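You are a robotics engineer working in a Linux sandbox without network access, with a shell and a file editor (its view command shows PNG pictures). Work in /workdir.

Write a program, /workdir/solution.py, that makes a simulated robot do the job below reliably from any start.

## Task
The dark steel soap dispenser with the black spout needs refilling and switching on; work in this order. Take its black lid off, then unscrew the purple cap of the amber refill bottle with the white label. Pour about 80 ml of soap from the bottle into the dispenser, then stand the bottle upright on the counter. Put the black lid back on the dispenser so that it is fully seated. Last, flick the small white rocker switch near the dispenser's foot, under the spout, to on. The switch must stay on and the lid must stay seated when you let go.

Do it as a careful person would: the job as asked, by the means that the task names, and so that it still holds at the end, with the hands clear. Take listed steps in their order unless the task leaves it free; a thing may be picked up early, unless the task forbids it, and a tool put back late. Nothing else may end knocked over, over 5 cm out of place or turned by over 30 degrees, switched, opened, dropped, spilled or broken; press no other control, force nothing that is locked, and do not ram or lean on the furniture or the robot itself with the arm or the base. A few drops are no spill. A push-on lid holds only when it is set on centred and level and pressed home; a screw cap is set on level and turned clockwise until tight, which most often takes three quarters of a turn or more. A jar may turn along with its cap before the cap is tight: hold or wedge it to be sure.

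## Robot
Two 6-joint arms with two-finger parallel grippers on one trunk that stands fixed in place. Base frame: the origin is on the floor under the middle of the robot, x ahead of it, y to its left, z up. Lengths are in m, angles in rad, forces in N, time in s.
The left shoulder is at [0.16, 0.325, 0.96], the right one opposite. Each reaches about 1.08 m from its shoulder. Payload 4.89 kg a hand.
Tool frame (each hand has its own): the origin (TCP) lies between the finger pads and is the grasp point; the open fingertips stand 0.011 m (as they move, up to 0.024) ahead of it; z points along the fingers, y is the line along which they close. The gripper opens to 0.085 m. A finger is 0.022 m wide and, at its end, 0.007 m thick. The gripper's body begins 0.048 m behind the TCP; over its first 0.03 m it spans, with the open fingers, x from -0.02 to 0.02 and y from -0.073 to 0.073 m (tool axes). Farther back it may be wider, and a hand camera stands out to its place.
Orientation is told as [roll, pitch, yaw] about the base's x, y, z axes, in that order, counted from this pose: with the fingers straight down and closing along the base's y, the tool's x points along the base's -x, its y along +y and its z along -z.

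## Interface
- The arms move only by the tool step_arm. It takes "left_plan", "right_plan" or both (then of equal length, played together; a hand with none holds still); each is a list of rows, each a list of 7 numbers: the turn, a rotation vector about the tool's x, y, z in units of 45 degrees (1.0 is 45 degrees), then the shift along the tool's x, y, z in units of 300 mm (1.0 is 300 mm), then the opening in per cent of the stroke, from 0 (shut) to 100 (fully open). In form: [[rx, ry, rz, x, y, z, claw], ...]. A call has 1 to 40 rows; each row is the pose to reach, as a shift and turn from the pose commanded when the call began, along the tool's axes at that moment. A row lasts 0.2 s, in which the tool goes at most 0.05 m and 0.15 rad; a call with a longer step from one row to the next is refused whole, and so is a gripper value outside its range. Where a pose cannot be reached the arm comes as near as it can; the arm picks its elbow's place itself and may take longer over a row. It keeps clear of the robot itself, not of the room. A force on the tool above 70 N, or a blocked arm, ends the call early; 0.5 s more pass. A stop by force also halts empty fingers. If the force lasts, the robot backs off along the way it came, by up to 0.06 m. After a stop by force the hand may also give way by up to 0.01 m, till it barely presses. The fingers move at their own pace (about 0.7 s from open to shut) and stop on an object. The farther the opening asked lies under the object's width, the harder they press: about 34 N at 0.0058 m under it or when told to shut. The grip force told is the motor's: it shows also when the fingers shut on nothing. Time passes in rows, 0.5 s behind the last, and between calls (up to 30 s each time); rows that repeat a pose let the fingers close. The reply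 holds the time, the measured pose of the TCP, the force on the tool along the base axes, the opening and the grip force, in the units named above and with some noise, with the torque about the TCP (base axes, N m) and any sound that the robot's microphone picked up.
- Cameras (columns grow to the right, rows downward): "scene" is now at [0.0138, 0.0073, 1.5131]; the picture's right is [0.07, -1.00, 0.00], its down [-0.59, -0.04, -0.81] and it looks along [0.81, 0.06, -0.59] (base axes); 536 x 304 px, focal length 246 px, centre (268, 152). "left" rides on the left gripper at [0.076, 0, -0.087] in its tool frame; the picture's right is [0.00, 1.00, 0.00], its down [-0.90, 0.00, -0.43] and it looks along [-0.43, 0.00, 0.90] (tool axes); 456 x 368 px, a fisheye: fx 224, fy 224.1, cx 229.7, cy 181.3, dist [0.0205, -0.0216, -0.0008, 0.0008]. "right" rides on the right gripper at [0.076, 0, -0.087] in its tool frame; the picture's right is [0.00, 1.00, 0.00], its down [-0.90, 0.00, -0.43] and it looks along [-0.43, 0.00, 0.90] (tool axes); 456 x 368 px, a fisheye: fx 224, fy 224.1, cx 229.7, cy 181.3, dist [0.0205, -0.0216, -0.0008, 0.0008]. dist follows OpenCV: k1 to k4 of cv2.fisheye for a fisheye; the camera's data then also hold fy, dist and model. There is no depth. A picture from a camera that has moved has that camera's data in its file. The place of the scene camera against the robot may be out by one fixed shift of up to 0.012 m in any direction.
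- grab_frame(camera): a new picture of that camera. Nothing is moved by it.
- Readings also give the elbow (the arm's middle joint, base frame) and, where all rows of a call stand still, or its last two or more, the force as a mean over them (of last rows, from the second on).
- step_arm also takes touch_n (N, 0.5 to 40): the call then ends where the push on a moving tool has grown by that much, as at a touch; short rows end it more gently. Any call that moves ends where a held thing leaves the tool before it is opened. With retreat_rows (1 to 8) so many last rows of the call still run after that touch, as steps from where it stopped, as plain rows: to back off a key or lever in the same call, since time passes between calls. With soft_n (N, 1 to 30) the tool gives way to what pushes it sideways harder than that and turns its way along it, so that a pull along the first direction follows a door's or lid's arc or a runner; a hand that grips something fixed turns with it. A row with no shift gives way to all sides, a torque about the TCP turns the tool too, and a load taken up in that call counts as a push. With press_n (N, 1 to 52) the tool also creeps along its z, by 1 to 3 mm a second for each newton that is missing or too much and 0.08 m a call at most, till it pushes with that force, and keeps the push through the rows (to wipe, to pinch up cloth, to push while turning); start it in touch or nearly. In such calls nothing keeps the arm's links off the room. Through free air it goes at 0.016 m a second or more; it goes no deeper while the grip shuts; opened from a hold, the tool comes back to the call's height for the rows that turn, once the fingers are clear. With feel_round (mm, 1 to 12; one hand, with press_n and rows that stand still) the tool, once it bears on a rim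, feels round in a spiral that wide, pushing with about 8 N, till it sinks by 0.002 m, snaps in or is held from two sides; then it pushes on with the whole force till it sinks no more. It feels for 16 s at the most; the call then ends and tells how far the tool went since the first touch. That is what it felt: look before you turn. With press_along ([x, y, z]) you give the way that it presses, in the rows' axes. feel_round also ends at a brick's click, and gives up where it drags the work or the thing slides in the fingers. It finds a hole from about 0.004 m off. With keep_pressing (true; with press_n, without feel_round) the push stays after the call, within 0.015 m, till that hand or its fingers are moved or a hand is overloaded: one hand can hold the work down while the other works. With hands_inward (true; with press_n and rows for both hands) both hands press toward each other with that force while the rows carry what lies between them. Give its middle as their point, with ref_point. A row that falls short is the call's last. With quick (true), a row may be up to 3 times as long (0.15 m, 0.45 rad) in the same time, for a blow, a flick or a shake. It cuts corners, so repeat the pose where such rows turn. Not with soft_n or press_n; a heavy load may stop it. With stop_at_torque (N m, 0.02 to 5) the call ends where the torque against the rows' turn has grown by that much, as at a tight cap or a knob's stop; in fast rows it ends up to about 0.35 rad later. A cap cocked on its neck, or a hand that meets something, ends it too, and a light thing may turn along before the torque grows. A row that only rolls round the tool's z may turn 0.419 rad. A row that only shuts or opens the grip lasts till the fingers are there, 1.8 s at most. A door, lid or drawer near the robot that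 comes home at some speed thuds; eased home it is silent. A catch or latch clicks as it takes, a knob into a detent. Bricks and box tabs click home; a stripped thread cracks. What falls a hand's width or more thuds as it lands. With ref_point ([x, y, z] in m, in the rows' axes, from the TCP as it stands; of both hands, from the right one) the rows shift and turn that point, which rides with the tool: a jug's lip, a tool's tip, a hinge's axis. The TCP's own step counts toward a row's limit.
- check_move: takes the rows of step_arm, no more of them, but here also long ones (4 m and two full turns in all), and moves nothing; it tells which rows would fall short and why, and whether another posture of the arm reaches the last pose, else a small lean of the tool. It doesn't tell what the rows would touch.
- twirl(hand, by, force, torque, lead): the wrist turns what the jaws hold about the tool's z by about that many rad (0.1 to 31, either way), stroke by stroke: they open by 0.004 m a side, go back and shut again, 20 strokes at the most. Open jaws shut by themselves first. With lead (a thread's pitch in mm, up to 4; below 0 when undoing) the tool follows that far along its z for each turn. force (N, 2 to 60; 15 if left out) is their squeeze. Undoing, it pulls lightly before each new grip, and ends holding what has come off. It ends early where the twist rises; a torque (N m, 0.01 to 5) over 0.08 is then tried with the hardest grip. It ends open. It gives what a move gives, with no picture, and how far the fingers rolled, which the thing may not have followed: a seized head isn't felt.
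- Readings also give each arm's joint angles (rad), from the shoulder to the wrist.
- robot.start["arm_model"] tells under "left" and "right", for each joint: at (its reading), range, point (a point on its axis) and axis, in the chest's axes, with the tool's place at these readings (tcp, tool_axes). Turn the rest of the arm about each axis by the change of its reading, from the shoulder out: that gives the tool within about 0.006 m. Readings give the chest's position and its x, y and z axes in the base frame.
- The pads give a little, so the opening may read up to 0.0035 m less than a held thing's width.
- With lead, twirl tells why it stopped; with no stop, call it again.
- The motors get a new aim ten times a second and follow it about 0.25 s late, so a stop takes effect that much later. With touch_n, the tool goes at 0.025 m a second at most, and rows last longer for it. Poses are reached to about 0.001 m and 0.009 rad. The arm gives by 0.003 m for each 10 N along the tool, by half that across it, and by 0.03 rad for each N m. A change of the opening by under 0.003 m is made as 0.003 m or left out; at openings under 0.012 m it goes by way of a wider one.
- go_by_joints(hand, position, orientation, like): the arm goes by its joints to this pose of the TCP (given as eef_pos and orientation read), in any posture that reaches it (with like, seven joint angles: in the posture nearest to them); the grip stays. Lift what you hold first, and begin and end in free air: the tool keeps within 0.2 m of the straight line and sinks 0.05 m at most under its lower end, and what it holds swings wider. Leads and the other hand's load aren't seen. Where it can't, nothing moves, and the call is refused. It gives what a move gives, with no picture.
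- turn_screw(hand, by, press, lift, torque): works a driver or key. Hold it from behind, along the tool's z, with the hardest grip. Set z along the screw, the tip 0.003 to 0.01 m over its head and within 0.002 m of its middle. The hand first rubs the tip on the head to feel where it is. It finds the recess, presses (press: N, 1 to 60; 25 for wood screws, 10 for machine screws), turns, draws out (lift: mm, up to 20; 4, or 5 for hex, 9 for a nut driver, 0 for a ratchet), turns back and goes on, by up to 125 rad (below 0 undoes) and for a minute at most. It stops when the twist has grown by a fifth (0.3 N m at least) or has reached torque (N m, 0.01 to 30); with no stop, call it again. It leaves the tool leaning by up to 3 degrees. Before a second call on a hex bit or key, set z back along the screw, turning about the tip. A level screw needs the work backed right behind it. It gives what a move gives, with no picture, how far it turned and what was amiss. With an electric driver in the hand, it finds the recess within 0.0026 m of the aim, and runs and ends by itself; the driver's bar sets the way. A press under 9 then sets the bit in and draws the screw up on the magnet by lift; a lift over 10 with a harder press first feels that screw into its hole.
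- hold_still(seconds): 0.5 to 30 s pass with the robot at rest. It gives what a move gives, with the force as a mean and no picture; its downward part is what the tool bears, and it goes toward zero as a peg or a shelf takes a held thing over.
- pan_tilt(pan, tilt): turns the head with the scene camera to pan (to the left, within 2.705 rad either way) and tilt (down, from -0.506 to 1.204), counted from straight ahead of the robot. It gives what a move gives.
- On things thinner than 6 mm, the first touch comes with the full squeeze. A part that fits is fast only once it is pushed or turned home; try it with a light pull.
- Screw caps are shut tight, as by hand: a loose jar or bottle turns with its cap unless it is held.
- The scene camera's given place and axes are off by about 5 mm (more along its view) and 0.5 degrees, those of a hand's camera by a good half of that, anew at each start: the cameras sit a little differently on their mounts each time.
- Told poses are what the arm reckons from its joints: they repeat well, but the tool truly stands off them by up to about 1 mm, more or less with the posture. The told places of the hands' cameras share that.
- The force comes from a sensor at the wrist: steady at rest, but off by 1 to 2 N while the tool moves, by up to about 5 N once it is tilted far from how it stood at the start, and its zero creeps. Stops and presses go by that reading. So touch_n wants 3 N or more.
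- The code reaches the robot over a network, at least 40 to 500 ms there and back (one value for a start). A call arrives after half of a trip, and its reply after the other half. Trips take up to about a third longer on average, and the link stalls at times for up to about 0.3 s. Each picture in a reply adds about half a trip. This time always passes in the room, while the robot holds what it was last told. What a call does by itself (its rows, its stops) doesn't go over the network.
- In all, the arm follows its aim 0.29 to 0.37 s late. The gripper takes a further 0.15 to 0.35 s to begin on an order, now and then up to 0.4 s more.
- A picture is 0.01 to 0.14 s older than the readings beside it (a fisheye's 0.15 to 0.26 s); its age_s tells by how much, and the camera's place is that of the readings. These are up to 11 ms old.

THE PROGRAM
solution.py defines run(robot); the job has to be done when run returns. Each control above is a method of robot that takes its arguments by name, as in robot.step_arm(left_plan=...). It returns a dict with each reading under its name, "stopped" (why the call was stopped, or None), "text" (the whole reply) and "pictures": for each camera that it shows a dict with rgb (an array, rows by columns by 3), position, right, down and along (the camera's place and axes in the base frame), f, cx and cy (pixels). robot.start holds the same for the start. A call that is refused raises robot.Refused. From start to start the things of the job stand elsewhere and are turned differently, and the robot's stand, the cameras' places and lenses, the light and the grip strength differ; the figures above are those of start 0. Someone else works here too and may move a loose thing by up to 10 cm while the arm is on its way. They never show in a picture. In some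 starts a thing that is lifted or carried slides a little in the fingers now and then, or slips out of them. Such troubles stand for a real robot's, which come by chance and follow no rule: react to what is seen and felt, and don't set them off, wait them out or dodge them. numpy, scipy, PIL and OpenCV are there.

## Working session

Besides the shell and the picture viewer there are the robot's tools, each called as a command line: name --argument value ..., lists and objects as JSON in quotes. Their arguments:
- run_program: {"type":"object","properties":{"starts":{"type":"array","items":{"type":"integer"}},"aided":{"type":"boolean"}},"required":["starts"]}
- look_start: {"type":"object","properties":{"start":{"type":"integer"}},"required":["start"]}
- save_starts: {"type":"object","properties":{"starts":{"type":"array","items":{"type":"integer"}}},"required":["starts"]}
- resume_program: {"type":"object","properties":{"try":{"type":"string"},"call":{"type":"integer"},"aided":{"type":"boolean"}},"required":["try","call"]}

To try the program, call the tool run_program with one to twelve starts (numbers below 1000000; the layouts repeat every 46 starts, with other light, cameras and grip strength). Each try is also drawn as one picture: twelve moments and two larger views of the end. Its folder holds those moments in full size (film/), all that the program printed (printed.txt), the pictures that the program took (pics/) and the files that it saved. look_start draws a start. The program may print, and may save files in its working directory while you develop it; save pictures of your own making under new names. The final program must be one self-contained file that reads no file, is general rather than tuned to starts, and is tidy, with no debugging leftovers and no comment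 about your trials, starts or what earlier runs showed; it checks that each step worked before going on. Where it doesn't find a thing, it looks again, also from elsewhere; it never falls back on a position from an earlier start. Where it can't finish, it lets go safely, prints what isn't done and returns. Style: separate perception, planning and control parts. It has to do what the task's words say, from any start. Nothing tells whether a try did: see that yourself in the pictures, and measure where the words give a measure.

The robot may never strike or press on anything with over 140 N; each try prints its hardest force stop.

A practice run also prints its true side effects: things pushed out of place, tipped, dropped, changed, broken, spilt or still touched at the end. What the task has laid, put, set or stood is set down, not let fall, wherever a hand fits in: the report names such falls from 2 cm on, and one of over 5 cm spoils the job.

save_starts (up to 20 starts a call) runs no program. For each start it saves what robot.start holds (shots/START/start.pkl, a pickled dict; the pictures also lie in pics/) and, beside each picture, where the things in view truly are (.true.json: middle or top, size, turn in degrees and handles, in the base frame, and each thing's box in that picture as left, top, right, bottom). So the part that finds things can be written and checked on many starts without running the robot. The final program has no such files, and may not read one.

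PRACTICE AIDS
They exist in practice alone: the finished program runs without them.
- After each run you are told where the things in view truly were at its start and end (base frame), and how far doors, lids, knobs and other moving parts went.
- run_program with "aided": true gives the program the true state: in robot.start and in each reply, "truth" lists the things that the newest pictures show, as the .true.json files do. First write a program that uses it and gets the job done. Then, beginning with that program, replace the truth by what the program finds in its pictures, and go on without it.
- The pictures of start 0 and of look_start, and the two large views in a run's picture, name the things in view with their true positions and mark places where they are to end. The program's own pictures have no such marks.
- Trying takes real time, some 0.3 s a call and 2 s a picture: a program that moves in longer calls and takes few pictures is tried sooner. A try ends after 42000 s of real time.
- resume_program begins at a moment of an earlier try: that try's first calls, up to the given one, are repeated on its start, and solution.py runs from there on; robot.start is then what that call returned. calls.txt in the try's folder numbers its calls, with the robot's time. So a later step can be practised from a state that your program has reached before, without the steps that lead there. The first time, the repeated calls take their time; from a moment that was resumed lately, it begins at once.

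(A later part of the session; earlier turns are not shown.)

```bash
cd /workdir/dev; cat parts/h_*.py parts/i_*.py parts/j_*.py
```

```text
# ======================================================================================
# Planning: the arms and what they may run into
# ======================================================================================

LEFT, RIGHT = "left", "right"
OTHER = {LEFT: RIGHT, RIGHT: LEFT}
CAMERA_AT, CAMERA_TILT = np.array([0.076, 0.0, -0.087]), 0.445
MARGIN = 0.006  # the least clearance that a planned pose must have


def side_pose(at, azimuth, dip):
    """The tool pointing along an azimuth, dipped a little, with its camera on top."""
    return Pose(np.asarray(at, float), axes_along(heading(azimuth) * np.cos(dip) - UP * np.sin(dip), UP))


def overhead_pose(at, camera_azimuth, lean=0.0):
    """The tool pointing down, or leaning toward the side that its camera is on."""
    return Pose(np.asarray(at, float), axes_along(-UP, heading(camera_azimuth)) @ turn([0, lean, 0]))


def viewing_pose(target, azimuth, slant, distance):
    """An overhead tool pose whose camera looks at a point along an azimuth, slanting from the vertical."""
    axes = overhead_pose(np.zeros(3), azimuth + np.pi, CAMERA_TILT - slant).axes
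    sight = heading(azimuth) * np.sin(slant) - UP * np.cos(slant)
    return Pose(np.asarray(target) - sight * distance - axes @ CAMERA_AT, axes)


def side_viewing_pose(target, azimuth, slant, distance):
    """The same sight with the camera on top of the tool."""
    axes = side_pose(UP, azimuth, np.pi / 2 - slant - CAMERA_TILT).axes
    sight = heading(azimuth) * np.sin(slant) - UP * np.cos(slant)
    return Pose(np.asarray(target) - sight * distance - axes @ CAMERA_AT, axes)


class Arm:
    """Closed-form kinematics of one arm, elbow up. The right wrist is flipped so that its links
    lie above the tool in a grasp from the side."""

    def __init__(self, start, hand):
        model = start["arm_model"][hand]
        points, axes = np.array(model["point"]), np.array(model["axis"])
        self.side = 1.0 if hand == RIGHT else -1.0
        self.base = points[0] + start["chest position"]
        self.range = np.array(model["range"])
        self.upper = np.linalg.norm(np.cross(points[3] - points[1], axes[1]))
        self.lower = np.linalg.norm(np.cross(points[4] - points[3], axes[1]))
        self.offset = abs((points[5] - points[0]) @ axes[1])
        self.drop = abs((points[6] - points[5]) @ axes[5])
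        self.length = abs((model["tcp"] - points[5]) @ axes[6])

    def bearing(self, point):
        return azimuth_of(point - self.base)

    def joints(self, pose):
        """The seven joint readings at a pose, or None if it is out of reach."""
        z = pose.axes[:, 2]
        wrist = pose.at - z * self.length - self.base
        radius = np.hypot(wrist[0], wrist[1])
        if radius < 1.7 * self.offset:
            return None
        swing = azimuth_of(wrist) - self.side * np.arcsin(self.offset / radius)
        ahead, inward = heading(swing), self.side * heading(swing + np.pi / 2)
        bend = -self.side * np.arccos(np.clip(z @ inward, -1, 1))
        pitch = np.arctan2(self.side * (z @ ahead), self.side * z[2])
        link = np.cos(pitch) * ahead - np.sin(pitch) * UP
        out, up = (wrist - link * self.drop) @ ahead, wrist[2] - link[2] * self.drop
        cosine = (out ** 2 + up ** 2 - self.upper ** 2 - self.lower ** 2) / (2 * self.upper * self.lower)
        if abs(cosine) > 1:
            return None
        elbow = np.arccos(cosine)
        lift = np.arctan2(out, up) - np.arctan2(self.lower * np.sin(elbow), self.upper + self.lower * cosine)
        middle = self.range[4].mean()
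        roll = self.side * np.arctan2(link @ pose.axes[:, 1], -link @ pose.axes[:, 0])
        return np.array([self.side * swing, lift, 0, elbow, middle + wrap(lift + elbow - pitch - middle), bend, roll])

    def frames(self, joints):
        """The tool's pose, and the arm's tubes as (from, to, radius)."""
        swing, lift, _, elbow, nod, bend, roll = joints
        ahead, inward = heading(self.side * swing), self.side * heading(self.side * swing + np.pi / 2)
        pitch = lift + elbow - nod
        link = np.cos(pitch) * ahead - np.sin(pitch) * UP
        middle = self.base + self.upper * (np.sin(lift) * ahead + np.cos(lift) * UP)
        first = middle + self.lower * (np.sin(lift + elbow) * ahead + np.cos(lift + elbow) * UP)
        second = first + inward * self.offset
        third = second + link * self.drop
        z = inward * np.cos(bend) - (np.sin(pitch) * ahead + np.cos(pitch) * UP) * np.sin(bend)
        tubes = [(middle, first, 0.045), (first - 0.025 * inward, second, 0.047), (second - 0.025 * link, third, 0.047),
                 (third - 0.025 * z, third + (self.length - 0.105) * z, 0.044)]
        return Pose(third + z * self.length, axes_along(z, turn(z * self.side * roll) @ -link)), tubes

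    def slack(self, joints):
        """How far the arm is from a stretched elbow, a joint's stop and a straight wrist, as a length."""
        span = np.sqrt(self.upper ** 2 + self.lower ** 2 + 2 * self.upper * self.lower * np.cos(joints[3]))
        to_stops = np.minimum(joints - self.range[:, 0], self.range[:, 1] - joints)[[0, 1, 4, 5, 6]].min()
        return min(self.upper + self.lower - span - 0.001, 0.05 * to_stops, 0.1 * (abs(np.sin(joints[5])) - 0.2))

    def balls(self, joints, pose, width):
        """Balls (x, y, z, radius) that fill the arm; the last four are the fingers."""
        steps = np.linspace(0, 1, 6)[:, None]
        links = [np.column_stack([a + (b - a) * steps, np.full(6, radius)]) for a, b, radius in self.frames(joints)[1]]
        tip, half = finger_reach(width), width / 2
        hand = [(0.084, 0, -0.102, 0.031), (0.05, 0, -0.115, 0.02)]
        for y, z, radius in ((0.02, -0.075, 0.022), (0.04 + 0.2 * width, -0.066, 0.018), (half + 0.014, tip - 0.056, 0.016),
                             (half + 0.005, tip - 0.032, 0.011), (half + 0.004, tip - 0.011, 0.011)):
            hand += [(0, y, z, radius), (0, -y, z, radius)]
        return np.vstack(links + [placed(np.array(hand), pose)])


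def placed(balls, pose):
    return np.column_stack([pose.point(balls[:, :3]), balls[:, 3]])


def foot_balls(radii, x=0.0, size=0.007):
    return [(*point, size) for point in ring(np.subtract(radii, size), size, x, count=8)]


# What each thing fills where it stands, as rounded slabs: (x of the middle, half length, half width, rounding, bottom, top).
SLABS = {
    "dispenser": [(BODY_X, 0, 0, BODY_RADIUS, 0, RIM_HEIGHT + LID_HEIGHT), (0.07, 0.036, 0.014, 0.003, 0.146, SPOUT_TOP),
                  (0.04, 0.002, 0.01, 0.004, 0.015, RIM_HEIGHT)],
    "bottle": [(0, 0, 0, BOTTLE_RADIUS, 0, 0.152), (0, 0, 0, 0.022, 0, CAP_TOP)],
    "lid": [(0, 0, 0, LID_RADII[1], 0, LID_HEIGHT)],
    "cap": [(0, 0, 0, CAP_RADIUS, 0, CAP_TOP - CAP_BOTTOM)],
}
# What it fills when carried, as balls in its own frame.
CARRIED = {
    "dispenser": np.array([(BODY_X, 0, z, BODY_RADIUS) for z in (0.04, 0.07, 0.1, 0.13)] + foot_balls([BODY_RADIUS], BODY_X)
                          + [(x, 0, 0.162, 0.019) for x in (0.05, 0.072, 0.094)]),
    "bottle": np.array([(0, 0, z, BOTTLE_RADIUS) for z in (0.04, 0.07, 0.1, 0.13)] + foot_balls([BOTTLE_RADIUS])
                       + [(0, 0, 0.166, 0.021), (0, 0, 0.19, 0.014)]),
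    "lid": np.array(foot_balls(LID_RADII)),
    "cap": np.array(foot_balls([CAP_RADIUS])),
}
FOOT_RADIUS = {"dispenser": 0.046, "bottle": BOTTLE_RADIUS, "lid": LID_RADII[1], "cap": CAP_RADIUS}


def distance_to(name, pose, points):
    x, y, z = pose.local(points).T
    gaps = []
    for middle, length, width, rounding, bottom, top in SLABS[name]:
        level = np.hypot(np.maximum(np.abs(x - middle) - length, 0), np.maximum(np.abs(y) - width, 0)) - rounding
        gaps.append(np.hypot(np.maximum(level, 0), np.maximum(np.maximum(bottom - z, z - top), 0)))
    return np.min(gaps, axis=0)


@dataclass(frozen=True)
class Load:
    name: str
    seat: Pose  # the thing's pose in the tool's frame


@dataclass(frozen=True)
class World:
    """All that planning knows. `things` are those that stand free; `bulk` is the balls that each arm fills."""
    arms: dict
    counter: Counter
    things: dict
    bulk: dict = field(default_factory=dict)

    def having(self, **poses):
        """The same world with things put elsewhere, or taken out by None."""
        return replace(self, things={name: pose for name, pose in {**self.things, **poses}.items() if pose is not None})

    def without_arms(self):
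        return replace(self, bulk={})

    def with_arm(self, hand, poses, width, load=None):
        """The same world with an arm filling all of some poses."""
        return replace(self, bulk={**self.bulk, hand: np.vstack([self.balls(hand, pose, width, load) for pose in poses])})

    def balls(self, hand, pose, width, load=None):
        joints = self.arms[hand].joints(pose)
        own = np.zeros((0, 4)) if joints is None else self.arms[hand].balls(joints, pose, width)
        return np.vstack([placed(CARRIED[load.name], pose @ load.seat), own]) if load else own

    def clearance(self, hand, poses, width, load=None, touching=(), enough=MARGIN):
        """The least room that an arm has over some poses; it stops early once that is under `enough`.
        The fingers may come as near as they like to the things named in `touching`, and a load to the bare counter."""
        least, arm, others = np.inf, self.arms[hand], self.bulk.get(OTHER[hand], ())
        first = len(CARRIED[load.name]) if load else 0
        for pose in poses:
            joints = arm.joints(pose)
            if joints is None:
                return -1.0
            balls = self.balls(hand, pose, width, load)
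            points, radii = balls[:, :3], balls[:, 3]
            over_top, from_clutter = self.counter.distance(points) - radii
            gaps = [arm.slack(joints), over_top[first:-4 if touching else None].min(), from_clutter.min()]
            for name, place in self.things.items():
                gaps.append((distance_to(name, place, points) - radii)[:-4 if name in touching else None].min())
            if len(others):
                gaps.append((cdist(points, others[:, :3]) - radii[:, None] - others[:, 3]).min() - 0.005)
            least = min(least, *gaps)
            if least < enough:
                break
        return least

    def spots_for(self, name, wish, clear_of=(), reach=0.45, step=0.02):
        """Places on bare counter where a thing can stand clear of the others and of some balls, the nearest first."""
        spots = grid_round(np.r_[wish[:2], self.counter.level], reach, step)
        spots = spots[self.counter.room_at(spots) >= FOOT_RADIUS[name] + 0.012]
        for spot in spots[np.argsort(np.linalg.norm(spots - wish, axis=1))]:
            own = placed(CARRIED[name][np.abs(CARRIED[name][:, 0]) < BODY_RADIUS], Pose(spot))
            gaps = [(distance_to(other, pose, own[:, :3]) - own[:, 3]).min() for other, pose in self.things.items() if other != name]
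            if len(clear_of):
                gaps.append((cdist(own[:, :3], clear_of[:, :3]) - own[:, 3:] - clear_of[:, 3]).min())
            if min(gaps, default=1.0) >= 0.025:
                yield spot

    def route(self, hand, start, goal, width, load=None, touching=(), stride=0.035):
        """Poses that lead to a goal through free space: straight if possible, else backing off and over things."""
        ends = [self.clearance(hand, [pose], width, load, touching) for pose in (start, goal)]
        if ends[1] < 0:
            return None
        detours = itertools.product((0, 0.05, 0.1, 0.16), (0, 0.05, 0.1, 0.16), (None, 0, 0.03, 0.07, 0.12, 0.18))
        detours = sorted(detours, key=lambda way: way[0] + way[1] + (-0.01 if way[2] is None else 2 * way[2]))
        for wanted in (0.018, MARGIN):
            needed = min(wanted, min(ends) - 0.002)
            for back_out, back_in, rise in detours:
                corners = [start.backed(back_out), goal.backed(back_in)]
                if rise is not None:
                    top = max(corner.at[2] for corner in corners) + rise
                    corners[1:1] = [corner.raised(top - corner.at[2]) for corner in corners]
                path = self.join(hand, [start, *corners, goal], stride)
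                if path and self.keeps_clear(hand, path, width, load, touching, needed, wanted):
                    return path
        return None

    def keeps_clear(self, hand, path, width, load, touching, near_ends, between):
        middle = [pose for pose in path if min(pose.gap_to(end)[0] for end in (path[0], path[-1])) > 0.07]
        return (self.clearance(hand, middle, width, load, touching, between) >= between
                and self.clearance(hand, path, width, load, touching, near_ends) >= near_ends)

    def join(self, hand, corners, stride):
        """Straight legs between corners; the wrist rolls the long way round where the short way meets its stop."""
        arm, path = self.arms[hand], [corners[0]]
        for corner in corners[1:]:
            before, after = arm.joints(path[-1]), arm.joints(corner)
            if before is None or after is None:
                return None
            stops = [corner]
            if abs(after[6] - before[6]) > 2.0:
                stops = [Pose(path[-1].at + (corner.at - path[-1].at) * part, arm.frames(before + (after - before) * part)[0].axes)
                         for part in (0.25, 0.5, 0.75)] + stops
            for stop in stops:
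                if max(path[-1].gap_to(stop)) > 1e-5:
                    path += path[-1].line_to(stop, stride)
        return path



# ======================================================================================
# Planning: grasps, places and the paths of the single steps
# ======================================================================================

AMPLE = 0.015  # clearance beyond which one pose is as good as another
STANDOFF, LID_STANDOFF, CAP_STANDOFF, LIFT = 0.10, 0.06, 0.045, 0.008
LID_SEAT = Pose(UP * RIM_HEIGHT)
GRIP_WIDTH = {"dispenser": 0.072, "bottle": 0.063, "lid": 0.0684, "cap": 0.033}
STEADYING_GRIP = (0.068, deg(8))  # height of the TCP over the counter, and dip of the tool
BOTTLE_GRIP = (0.10, deg(5))
BODY_GRIP_HEIGHT, CAP_GRIP_HEIGHT = 0.134, 0.2075
POKE_HEIGHT, POKE_CORNER = 0.042, np.array([0.010, 0.006, 0.022])


def either_way(*degrees):
    return deg([0, *(sign * angle for angle in degrees for sign in (1, -1))])


def way_in(grasp, standoff=STANDOFF):
    return [grasp.backed(distance) for distance in np.linspace(0, standoff, 5)]


def roomiest(candidates, room):
    """The first candidate with ample room; else one with about the most; None if none has enough."""
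    best, needed = None, MARGIN
    for candidate in candidates:
        found = room(candidate)
        if found >= AMPLE:
            return candidate
        if found >= needed:
            best, needed = candidate, found + 0.002
    return best


def grasp_room(world, hand, name, grasp, standoff=STANDOFF):
    return world.clearance(hand, way_in(grasp, standoff), WIDE_OPEN, touching=[name])


def setting_room(world, hand, load, place):
    """Room for setting a load down at a place and drawing the open hand back."""
    grasp = place @ load.seat.inverse()
    carried = world.having(**{load.name: None}).clearance(hand, [grasp.raised(LIFT)], GRIP_WIDTH[load.name], load, [load.name])
    return carried if carried < MARGIN else min(carried, grasp_room(world.having(**{load.name: place}), hand, load.name, grasp))


def side_grasps(world, foot, height, dip):
    bearing = world.arms[RIGHT].bearing(foot)
    return [side_pose(foot + UP * height, bearing + swing, dip) for swing in either_way(10, 20, 30, 40, 50, 60, 70, 80)]


def lid_grips(lid):
    """Grips on the ends of the oval lid that keep the fingertips a little above its underside."""
    reach = finger_reach(GRIP_WIDTH["lid"])
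    return [overhead_pose(lid.at + UP * 0.009, lid.yaw + side, lean).backed(reach + (0.011 * abs(np.sin(lean)) - 0.005) / np.cos(lean))
            for lean in either_way(10, 20, 30) for side in (np.pi, 0.0)]


def body_grips(dispenser):
    """Grips from above on the dispenser's body, with the spout between the fingers."""
    return [overhead_pose(dispenser.point((BODY_X, 0, BODY_GRIP_HEIGHT)), dispenser.yaw + side + swing, lean)
            for lean in either_way(15, 28) for swing in either_way(25) for side in (np.pi, 0.0)]


def plan_lid_pull(world):
    return roomiest(lid_grips(world.things["dispenser"] @ LID_SEAT), lambda grip: grasp_room(world, LEFT, "dispenser", grip, LID_STANDOFF))


def plan_steadying(world):
    """A side grasp on the dispenser that leaves the other hand room at the lid."""
    def room(grasp):
        own = grasp_room(world.without_arms(), RIGHT, "dispenser", grasp)
        return own if own >= MARGIN and plan_lid_pull(world.with_arm(RIGHT, [grasp], GRIP_WIDTH["dispenser"])) else -1.0

    return roomiest(side_grasps(world, world.things["dispenser"].point((BODY_X, 0, 0)), *STEADYING_GRIP), room)


def plan_lid_pick(world):
    """A grip on the lid where it lies that also serves to put it on."""
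    lid, seated = world.things["lid"], world.things["dispenser"] @ LID_SEAT
    return roomiest(lid_grips(lid), lambda grip: min(grasp_room(world, LEFT, "lid", grip),
                                                     grasp_room(world, LEFT, "dispenser", seated @ lid.inverse() @ grip, LID_STANDOFF)))


def plan_bottle_grasp(world):
    return roomiest(side_grasps(world, world.things["bottle"].at, *BOTTLE_GRIP), lambda grasp: grasp_room(world, RIGHT, "bottle", grasp))


def plan_twist(world):
    """A grip on the cap from which the wrist can roll all the way round."""
    bottle = world.things["bottle"]
    bearing = world.arms[LEFT].bearing(bottle.at)
    grips = [Pose(bottle.point(UP * CAP_GRIP_HEIGHT), axes_along(-bottle.axes[:, 2], -heading(bearing + roll))) for roll in either_way(50, 100, 140)]
    fits = grasp_room(world, LEFT, "bottle", grips[0], CAP_STANDOFF) >= MARGIN
    return grips[0] if fits and world.clearance(LEFT, grips, 0.05, touching=["bottle"]) >= MARGIN else None


def bottle_places(world, load, spot):
    """The held bottle upright on a spot, for each direction that the hand may come from."""
    return [Pose.standing(spot, azimuth_of(grasp.axes[:, 2]) - azimuth_of(load.seat.axes[2])) for grasp in side_grasps(world, spot, 0, 0)]


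def plan_bottle_place(world, load, spots, suits=lambda world: True):
    """The first of some spots on which the held bottle can be stood, and which suits what follows."""
    for spot in spots:
        if suits(world.without_arms().having(bottle=Pose(spot))):
            place = roomiest(bottle_places(world, load, spot), lambda place: setting_room(world, RIGHT, load, place))
            if place and suits(world.having(bottle=place).with_arm(RIGHT, [place @ load.seat.inverse()], GRIP_WIDTH["bottle"])):
                return place
    return None


def plan_rest(world, load, now, wish, clear_of):
    """A place on the counter near `wish` for the lid or the cap, turned about as it is."""
    places = (Pose.standing(spot, now.yaw + swing) for spot in world.spots_for(load.name, wish, clear_of) for swing in either_way(45))
    return roomiest(itertools.islice(places, 600), lambda place: setting_room(world, LEFT, load, place))


def plan_body_grip(world, goal):
    """A grip with which the dispenser can be taken up where it stands and set down at a goal."""
    here = world.things["dispenser"]
    return roomiest(body_grips(here), lambda grip: carrying_room(world, grip, goal))


def carrying_room(world, grip, goal):
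    load, arm = Load("dispenser", grip.inverse() @ world.things["dispenser"]), world.arms[LEFT]
    room = grasp_room(world, LEFT, "dispenser", grip)
    room = room if room < MARGIN else min(room, setting_room(world, LEFT, load, goal))
    return room if room >= MARGIN and abs(arm.joints(grip)[6] - arm.joints(goal @ load.seat.inverse())[6]) < np.pi else -1.0


def plan_dispenser_place(world, needs):
    """The nearest place to which the dispenser can be moved so that all the planners in `needs` find a way."""
    here = world.things["dispenser"]
    for spot in itertools.islice(world.spots_for("dispenser", here.at, step=0.03), 150):
        for swing in either_way(45, 90):
            place = Pose.standing(spot, here.yaw + swing)
            farther = place.shifted(0.015 * heading(world.arms[RIGHT].bearing(spot)))
            if all(need(world.having(dispenser=pose, bottle=None)) for pose in (farther, place) for need in needs) and plan_body_grip(world, place):
                return place
    return None


def tilt_leaving(millilitres):
    return deg(np.interp(millilitres, *zip(*RETAINED)))


@dataclass(frozen=True)
class Pour:
    """A way to pour: the hand points along `azimuth` and rolls so that the mouth goes to its left (`side` 1) or right (-1)."""
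    azimuth: float
    side: int
    rise: float

    def pose(self, dispenser, seat, tilt):
        toward = heading(self.azimuth + self.side * np.pi / 2)
        axes = turn(np.cross(UP, toward) * tilt) @ turn(UP * (self.azimuth - azimuth_of(seat.axes[2])))
        height = RIM_HEIGHT + 0.046 + self.rise + 0.05 * max(np.cos(tilt), 0)
        mouth = dispenser.point((BODY_X, 0, height)) - toward * np.interp(tilt, deg([0, 40, 60, 70]), [0.14, 0.08, 0.02, 0.003])
        return Pose(mouth - axes[:, 2] * MOUTH_HEIGHT, axes) @ seat.inverse()

    def sweep(self, dispenser, seat):
        return [self.pose(dispenser, seat, tilt) for tilt in deg([100, 0, 125, 80, 60, 40, 20])]


def plan_pour(world, load=None):
    load = load or Load("bottle", side_pose(UP * BOTTLE_GRIP[0], 0.0, BOTTLE_GRIP[1]).inverse())
    world, dispenser = world.having(bottle=None).without_arms(), world.things["dispenser"]
    bearing = world.arms[RIGHT].bearing(dispenser.at)
    pours = [Pour(bearing + swing, side, rise) for rise in (0.0, 0.016) for side in (1, -1) for swing in either_way(15, 30, 45, 60)]
    for pour in pours:
        if world.clearance(RIGHT, pour.sweep(dispenser, load.seat), GRIP_WIDTH["bottle"], load, enough=0.008) >= 0.008:
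            return pour
    return None


@dataclass(frozen=True)
class Poke:
    """A push on the rocker's upper half with one corner of the shut fingers. The hand comes from the side, at
    `angle` to the push, so that it is never under the spout, whose sensor would let soap out."""
    angle: float

    def pose(self, dispenser, depth=0.0, height=POKE_HEIGHT):
        inward = -dispenser.axes[:, 0]
        axes = turn(np.cross(UP, inward) * deg(14)) @ side_pose(UP, azimuth_of(inward) + self.angle, deg(8)).axes
        return Pose(dispenser.point((SWITCH_X - depth, 0, height)) - axes @ (POKE_CORNER * [1, np.sign(self.angle), 1]), axes)

    def ready(self, dispenser):
        return self.pose(dispenser, -0.013)

    def sweep(self, dispenser):
        return way_in(self.ready(dispenser), 0.07) + [self.pose(dispenser)]


def plan_poke(world):
    return roomiest([Poke(deg(angle)) for angle in (68, -68, 58, -58, 78, -78)],
                    lambda poke: world.clearance(RIGHT, poke.sweep(world.things["dispenser"]), 0.0, touching=["dispenser"]))


def plan_switching(world, grips=None):
    """The grip that holds the dispenser, the place and turn at which the switch can be reached, and the poke."""
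    world, here = world.without_arms(), world.things["dispenser"]
    grips = grips or [grip for grip in body_grips(here) if grasp_room(world, LEFT, "dispenser", grip) >= MARGIN]
    spots = itertools.chain([here.at], itertools.islice(world.spots_for("dispenser", here.at, step=0.04), 60))
    for spot, swing in itertools.product(spots, either_way(*range(15, 166, 15))):
        place = Pose.standing(spot, here.yaw + swing)
        moved = world.having(dispenser=place)
        if plan_poke(moved):
            for grip in grips:
                if carrying_room(world, grip, place) >= MARGIN:
                    poke = plan_poke(moved.with_arm(LEFT, [place @ here.inverse() @ grip], GRIP_WIDTH["dispenser"]))
                    if poke:
                        return grip, place, poke
    return None


def plan_looks(world, hand, target, distance, slant):
    """Poses from which a hand's camera has a free sight of a point, from all round; those from the arm's own side first."""
    bearing, looks = world.arms[hand].bearing(target), []
    for swing in either_way(50, 80, 25):
        pose = viewing_pose(target, bearing + swing, slant, distance) if hand == LEFT else side_viewing_pose(target, bearing + swing, slant, distance)
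        sight = np.linspace(pose.point(CAMERA_AT), target, 12)[:-3]
        blocks = [distance_to(name, place, sight).min() for name, place in world.things.items()]
        blocks += [(cdist(sight, balls[:, :3]) - balls[:, 3]).min() for owner, balls in world.bulk.items() if owner != hand]
        if min(blocks, default=1.0) > 0.004 and world.clearance(hand, [pose], WIDE_OPEN, enough=AMPLE) >= AMPLE:
            looks.append(pose)
    return looks


# ======================================================================================
# Control: robot calls
# ======================================================================================

class Setback(Exception):
    """Something did not go as planned; the step has to start over."""


def require(result, trouble):
    if not result:
        raise Setback(trouble)
    return result


class Driver:
    """Turns poses into rows, and replies into poses, forces, sounds and views."""

    def __init__(self, robot):
        self.robot, self.reading, self.sounds = robot, robot.start, set()
        self.opening = {hand: self.width(hand) for hand in OTHER}
        self.mounts = {hand: measure_mount(View(robot.start["pictures"][hand], self.pose(hand), self.width(hand))) for hand in OTHER}

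    def call(self, control, **arguments):
        try:
            self.reading = getattr(self.robot, control)(**arguments)
        except self.robot.Refused as refusal:
            raise Setback(f"{control} was refused: {refusal}") from refusal
        self.sounds.update(word for line in self.reading["text"].splitlines() if line.startswith("heard") for word in re.findall(r"\w+", line))
        return self.reading

    def pose(self, hand):
        angles = self.reading[f"{hand}_orientation"]
        return Pose(np.array(self.reading[f"{hand}_eef_pos"], float), Rotation.from_euler("xyz", angles).as_matrix() @ FINGERS_DOWN)

    def width(self, hand):
        return self.reading[f"{hand}_gripper_width"]

    def force(self, hand):
        return np.array(self.reading[f"{hand}_wrist_force"], float)

    def wait(self, seconds):
        self.call("hold_still", seconds=seconds)

    def play(self, hand, poses, **options):
        """Runs one call through some poses and tells whether it got to their end."""
        start, claw = self.pose(hand), float(np.clip(100 * self.opening[hand] / WIDE_OPEN, 0, 100))
        rows = [[*(turn_vector(start.axes.T @ pose.axes) / deg(45)).tolist(), *(start.local(pose.at) / 0.3).tolist(), claw] for pose in poses]
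        return not self.call("step_arm", **{f"{hand}_plan": rows}, **options)["stopped"]

    def follow(self, hand, path, **options):
        """Goes along a path through free space."""
        for first in range(0, len(path), 38):
            poses = self.pose(hand).line_to(path[first]) + path[first + 1:first + 38]
            require(self.play(hand, (poses + poses[-1:])[-40:], **options), f"the {hand} hand was stopped: {self.reading['stopped']}")
            distance, angle = self.pose(hand).gap_to(poses[-1])
            require(distance < 0.012 and angle < 0.08, f"the {hand} hand fell short of its goal")

    def move(self, hand, goal, stride=0.025, **options):
        self.follow(hand, self.pose(hand).line_to(goal, stride), **options)

    def push(self, hand, shift, stride=0.002, **options):
        """A short straight move that may meet something; tells whether it was stopped."""
        poses = self.pose(hand).line_to(self.pose(hand).shifted(shift), stride)
        return not self.play(hand, poses + poses[-1:], **options)

    def grip(self, hand, opening):
        """Sets the opening and gives the width that the fingers come to."""
        self.opening[hand] = opening
        self.play(hand, [self.pose(hand)] * 3)
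        return self.width(hand)

    def go_by_joints(self, hand, pose, joints):
        angles = Rotation.from_matrix(pose.axes @ FINGERS_DOWN).as_euler("xyz")
        self.call("go_by_joints", hand=hand, position=pose.at.tolist(), orientation=angles.tolist(), like=joints.tolist())

    def view(self, camera):
        picture = self.robot.grab_frame(camera=camera)["pictures"][camera]
        return View(picture, self.pose(camera), self.width(camera), self.mounts[camera]) if camera in OTHER else View(picture)
```

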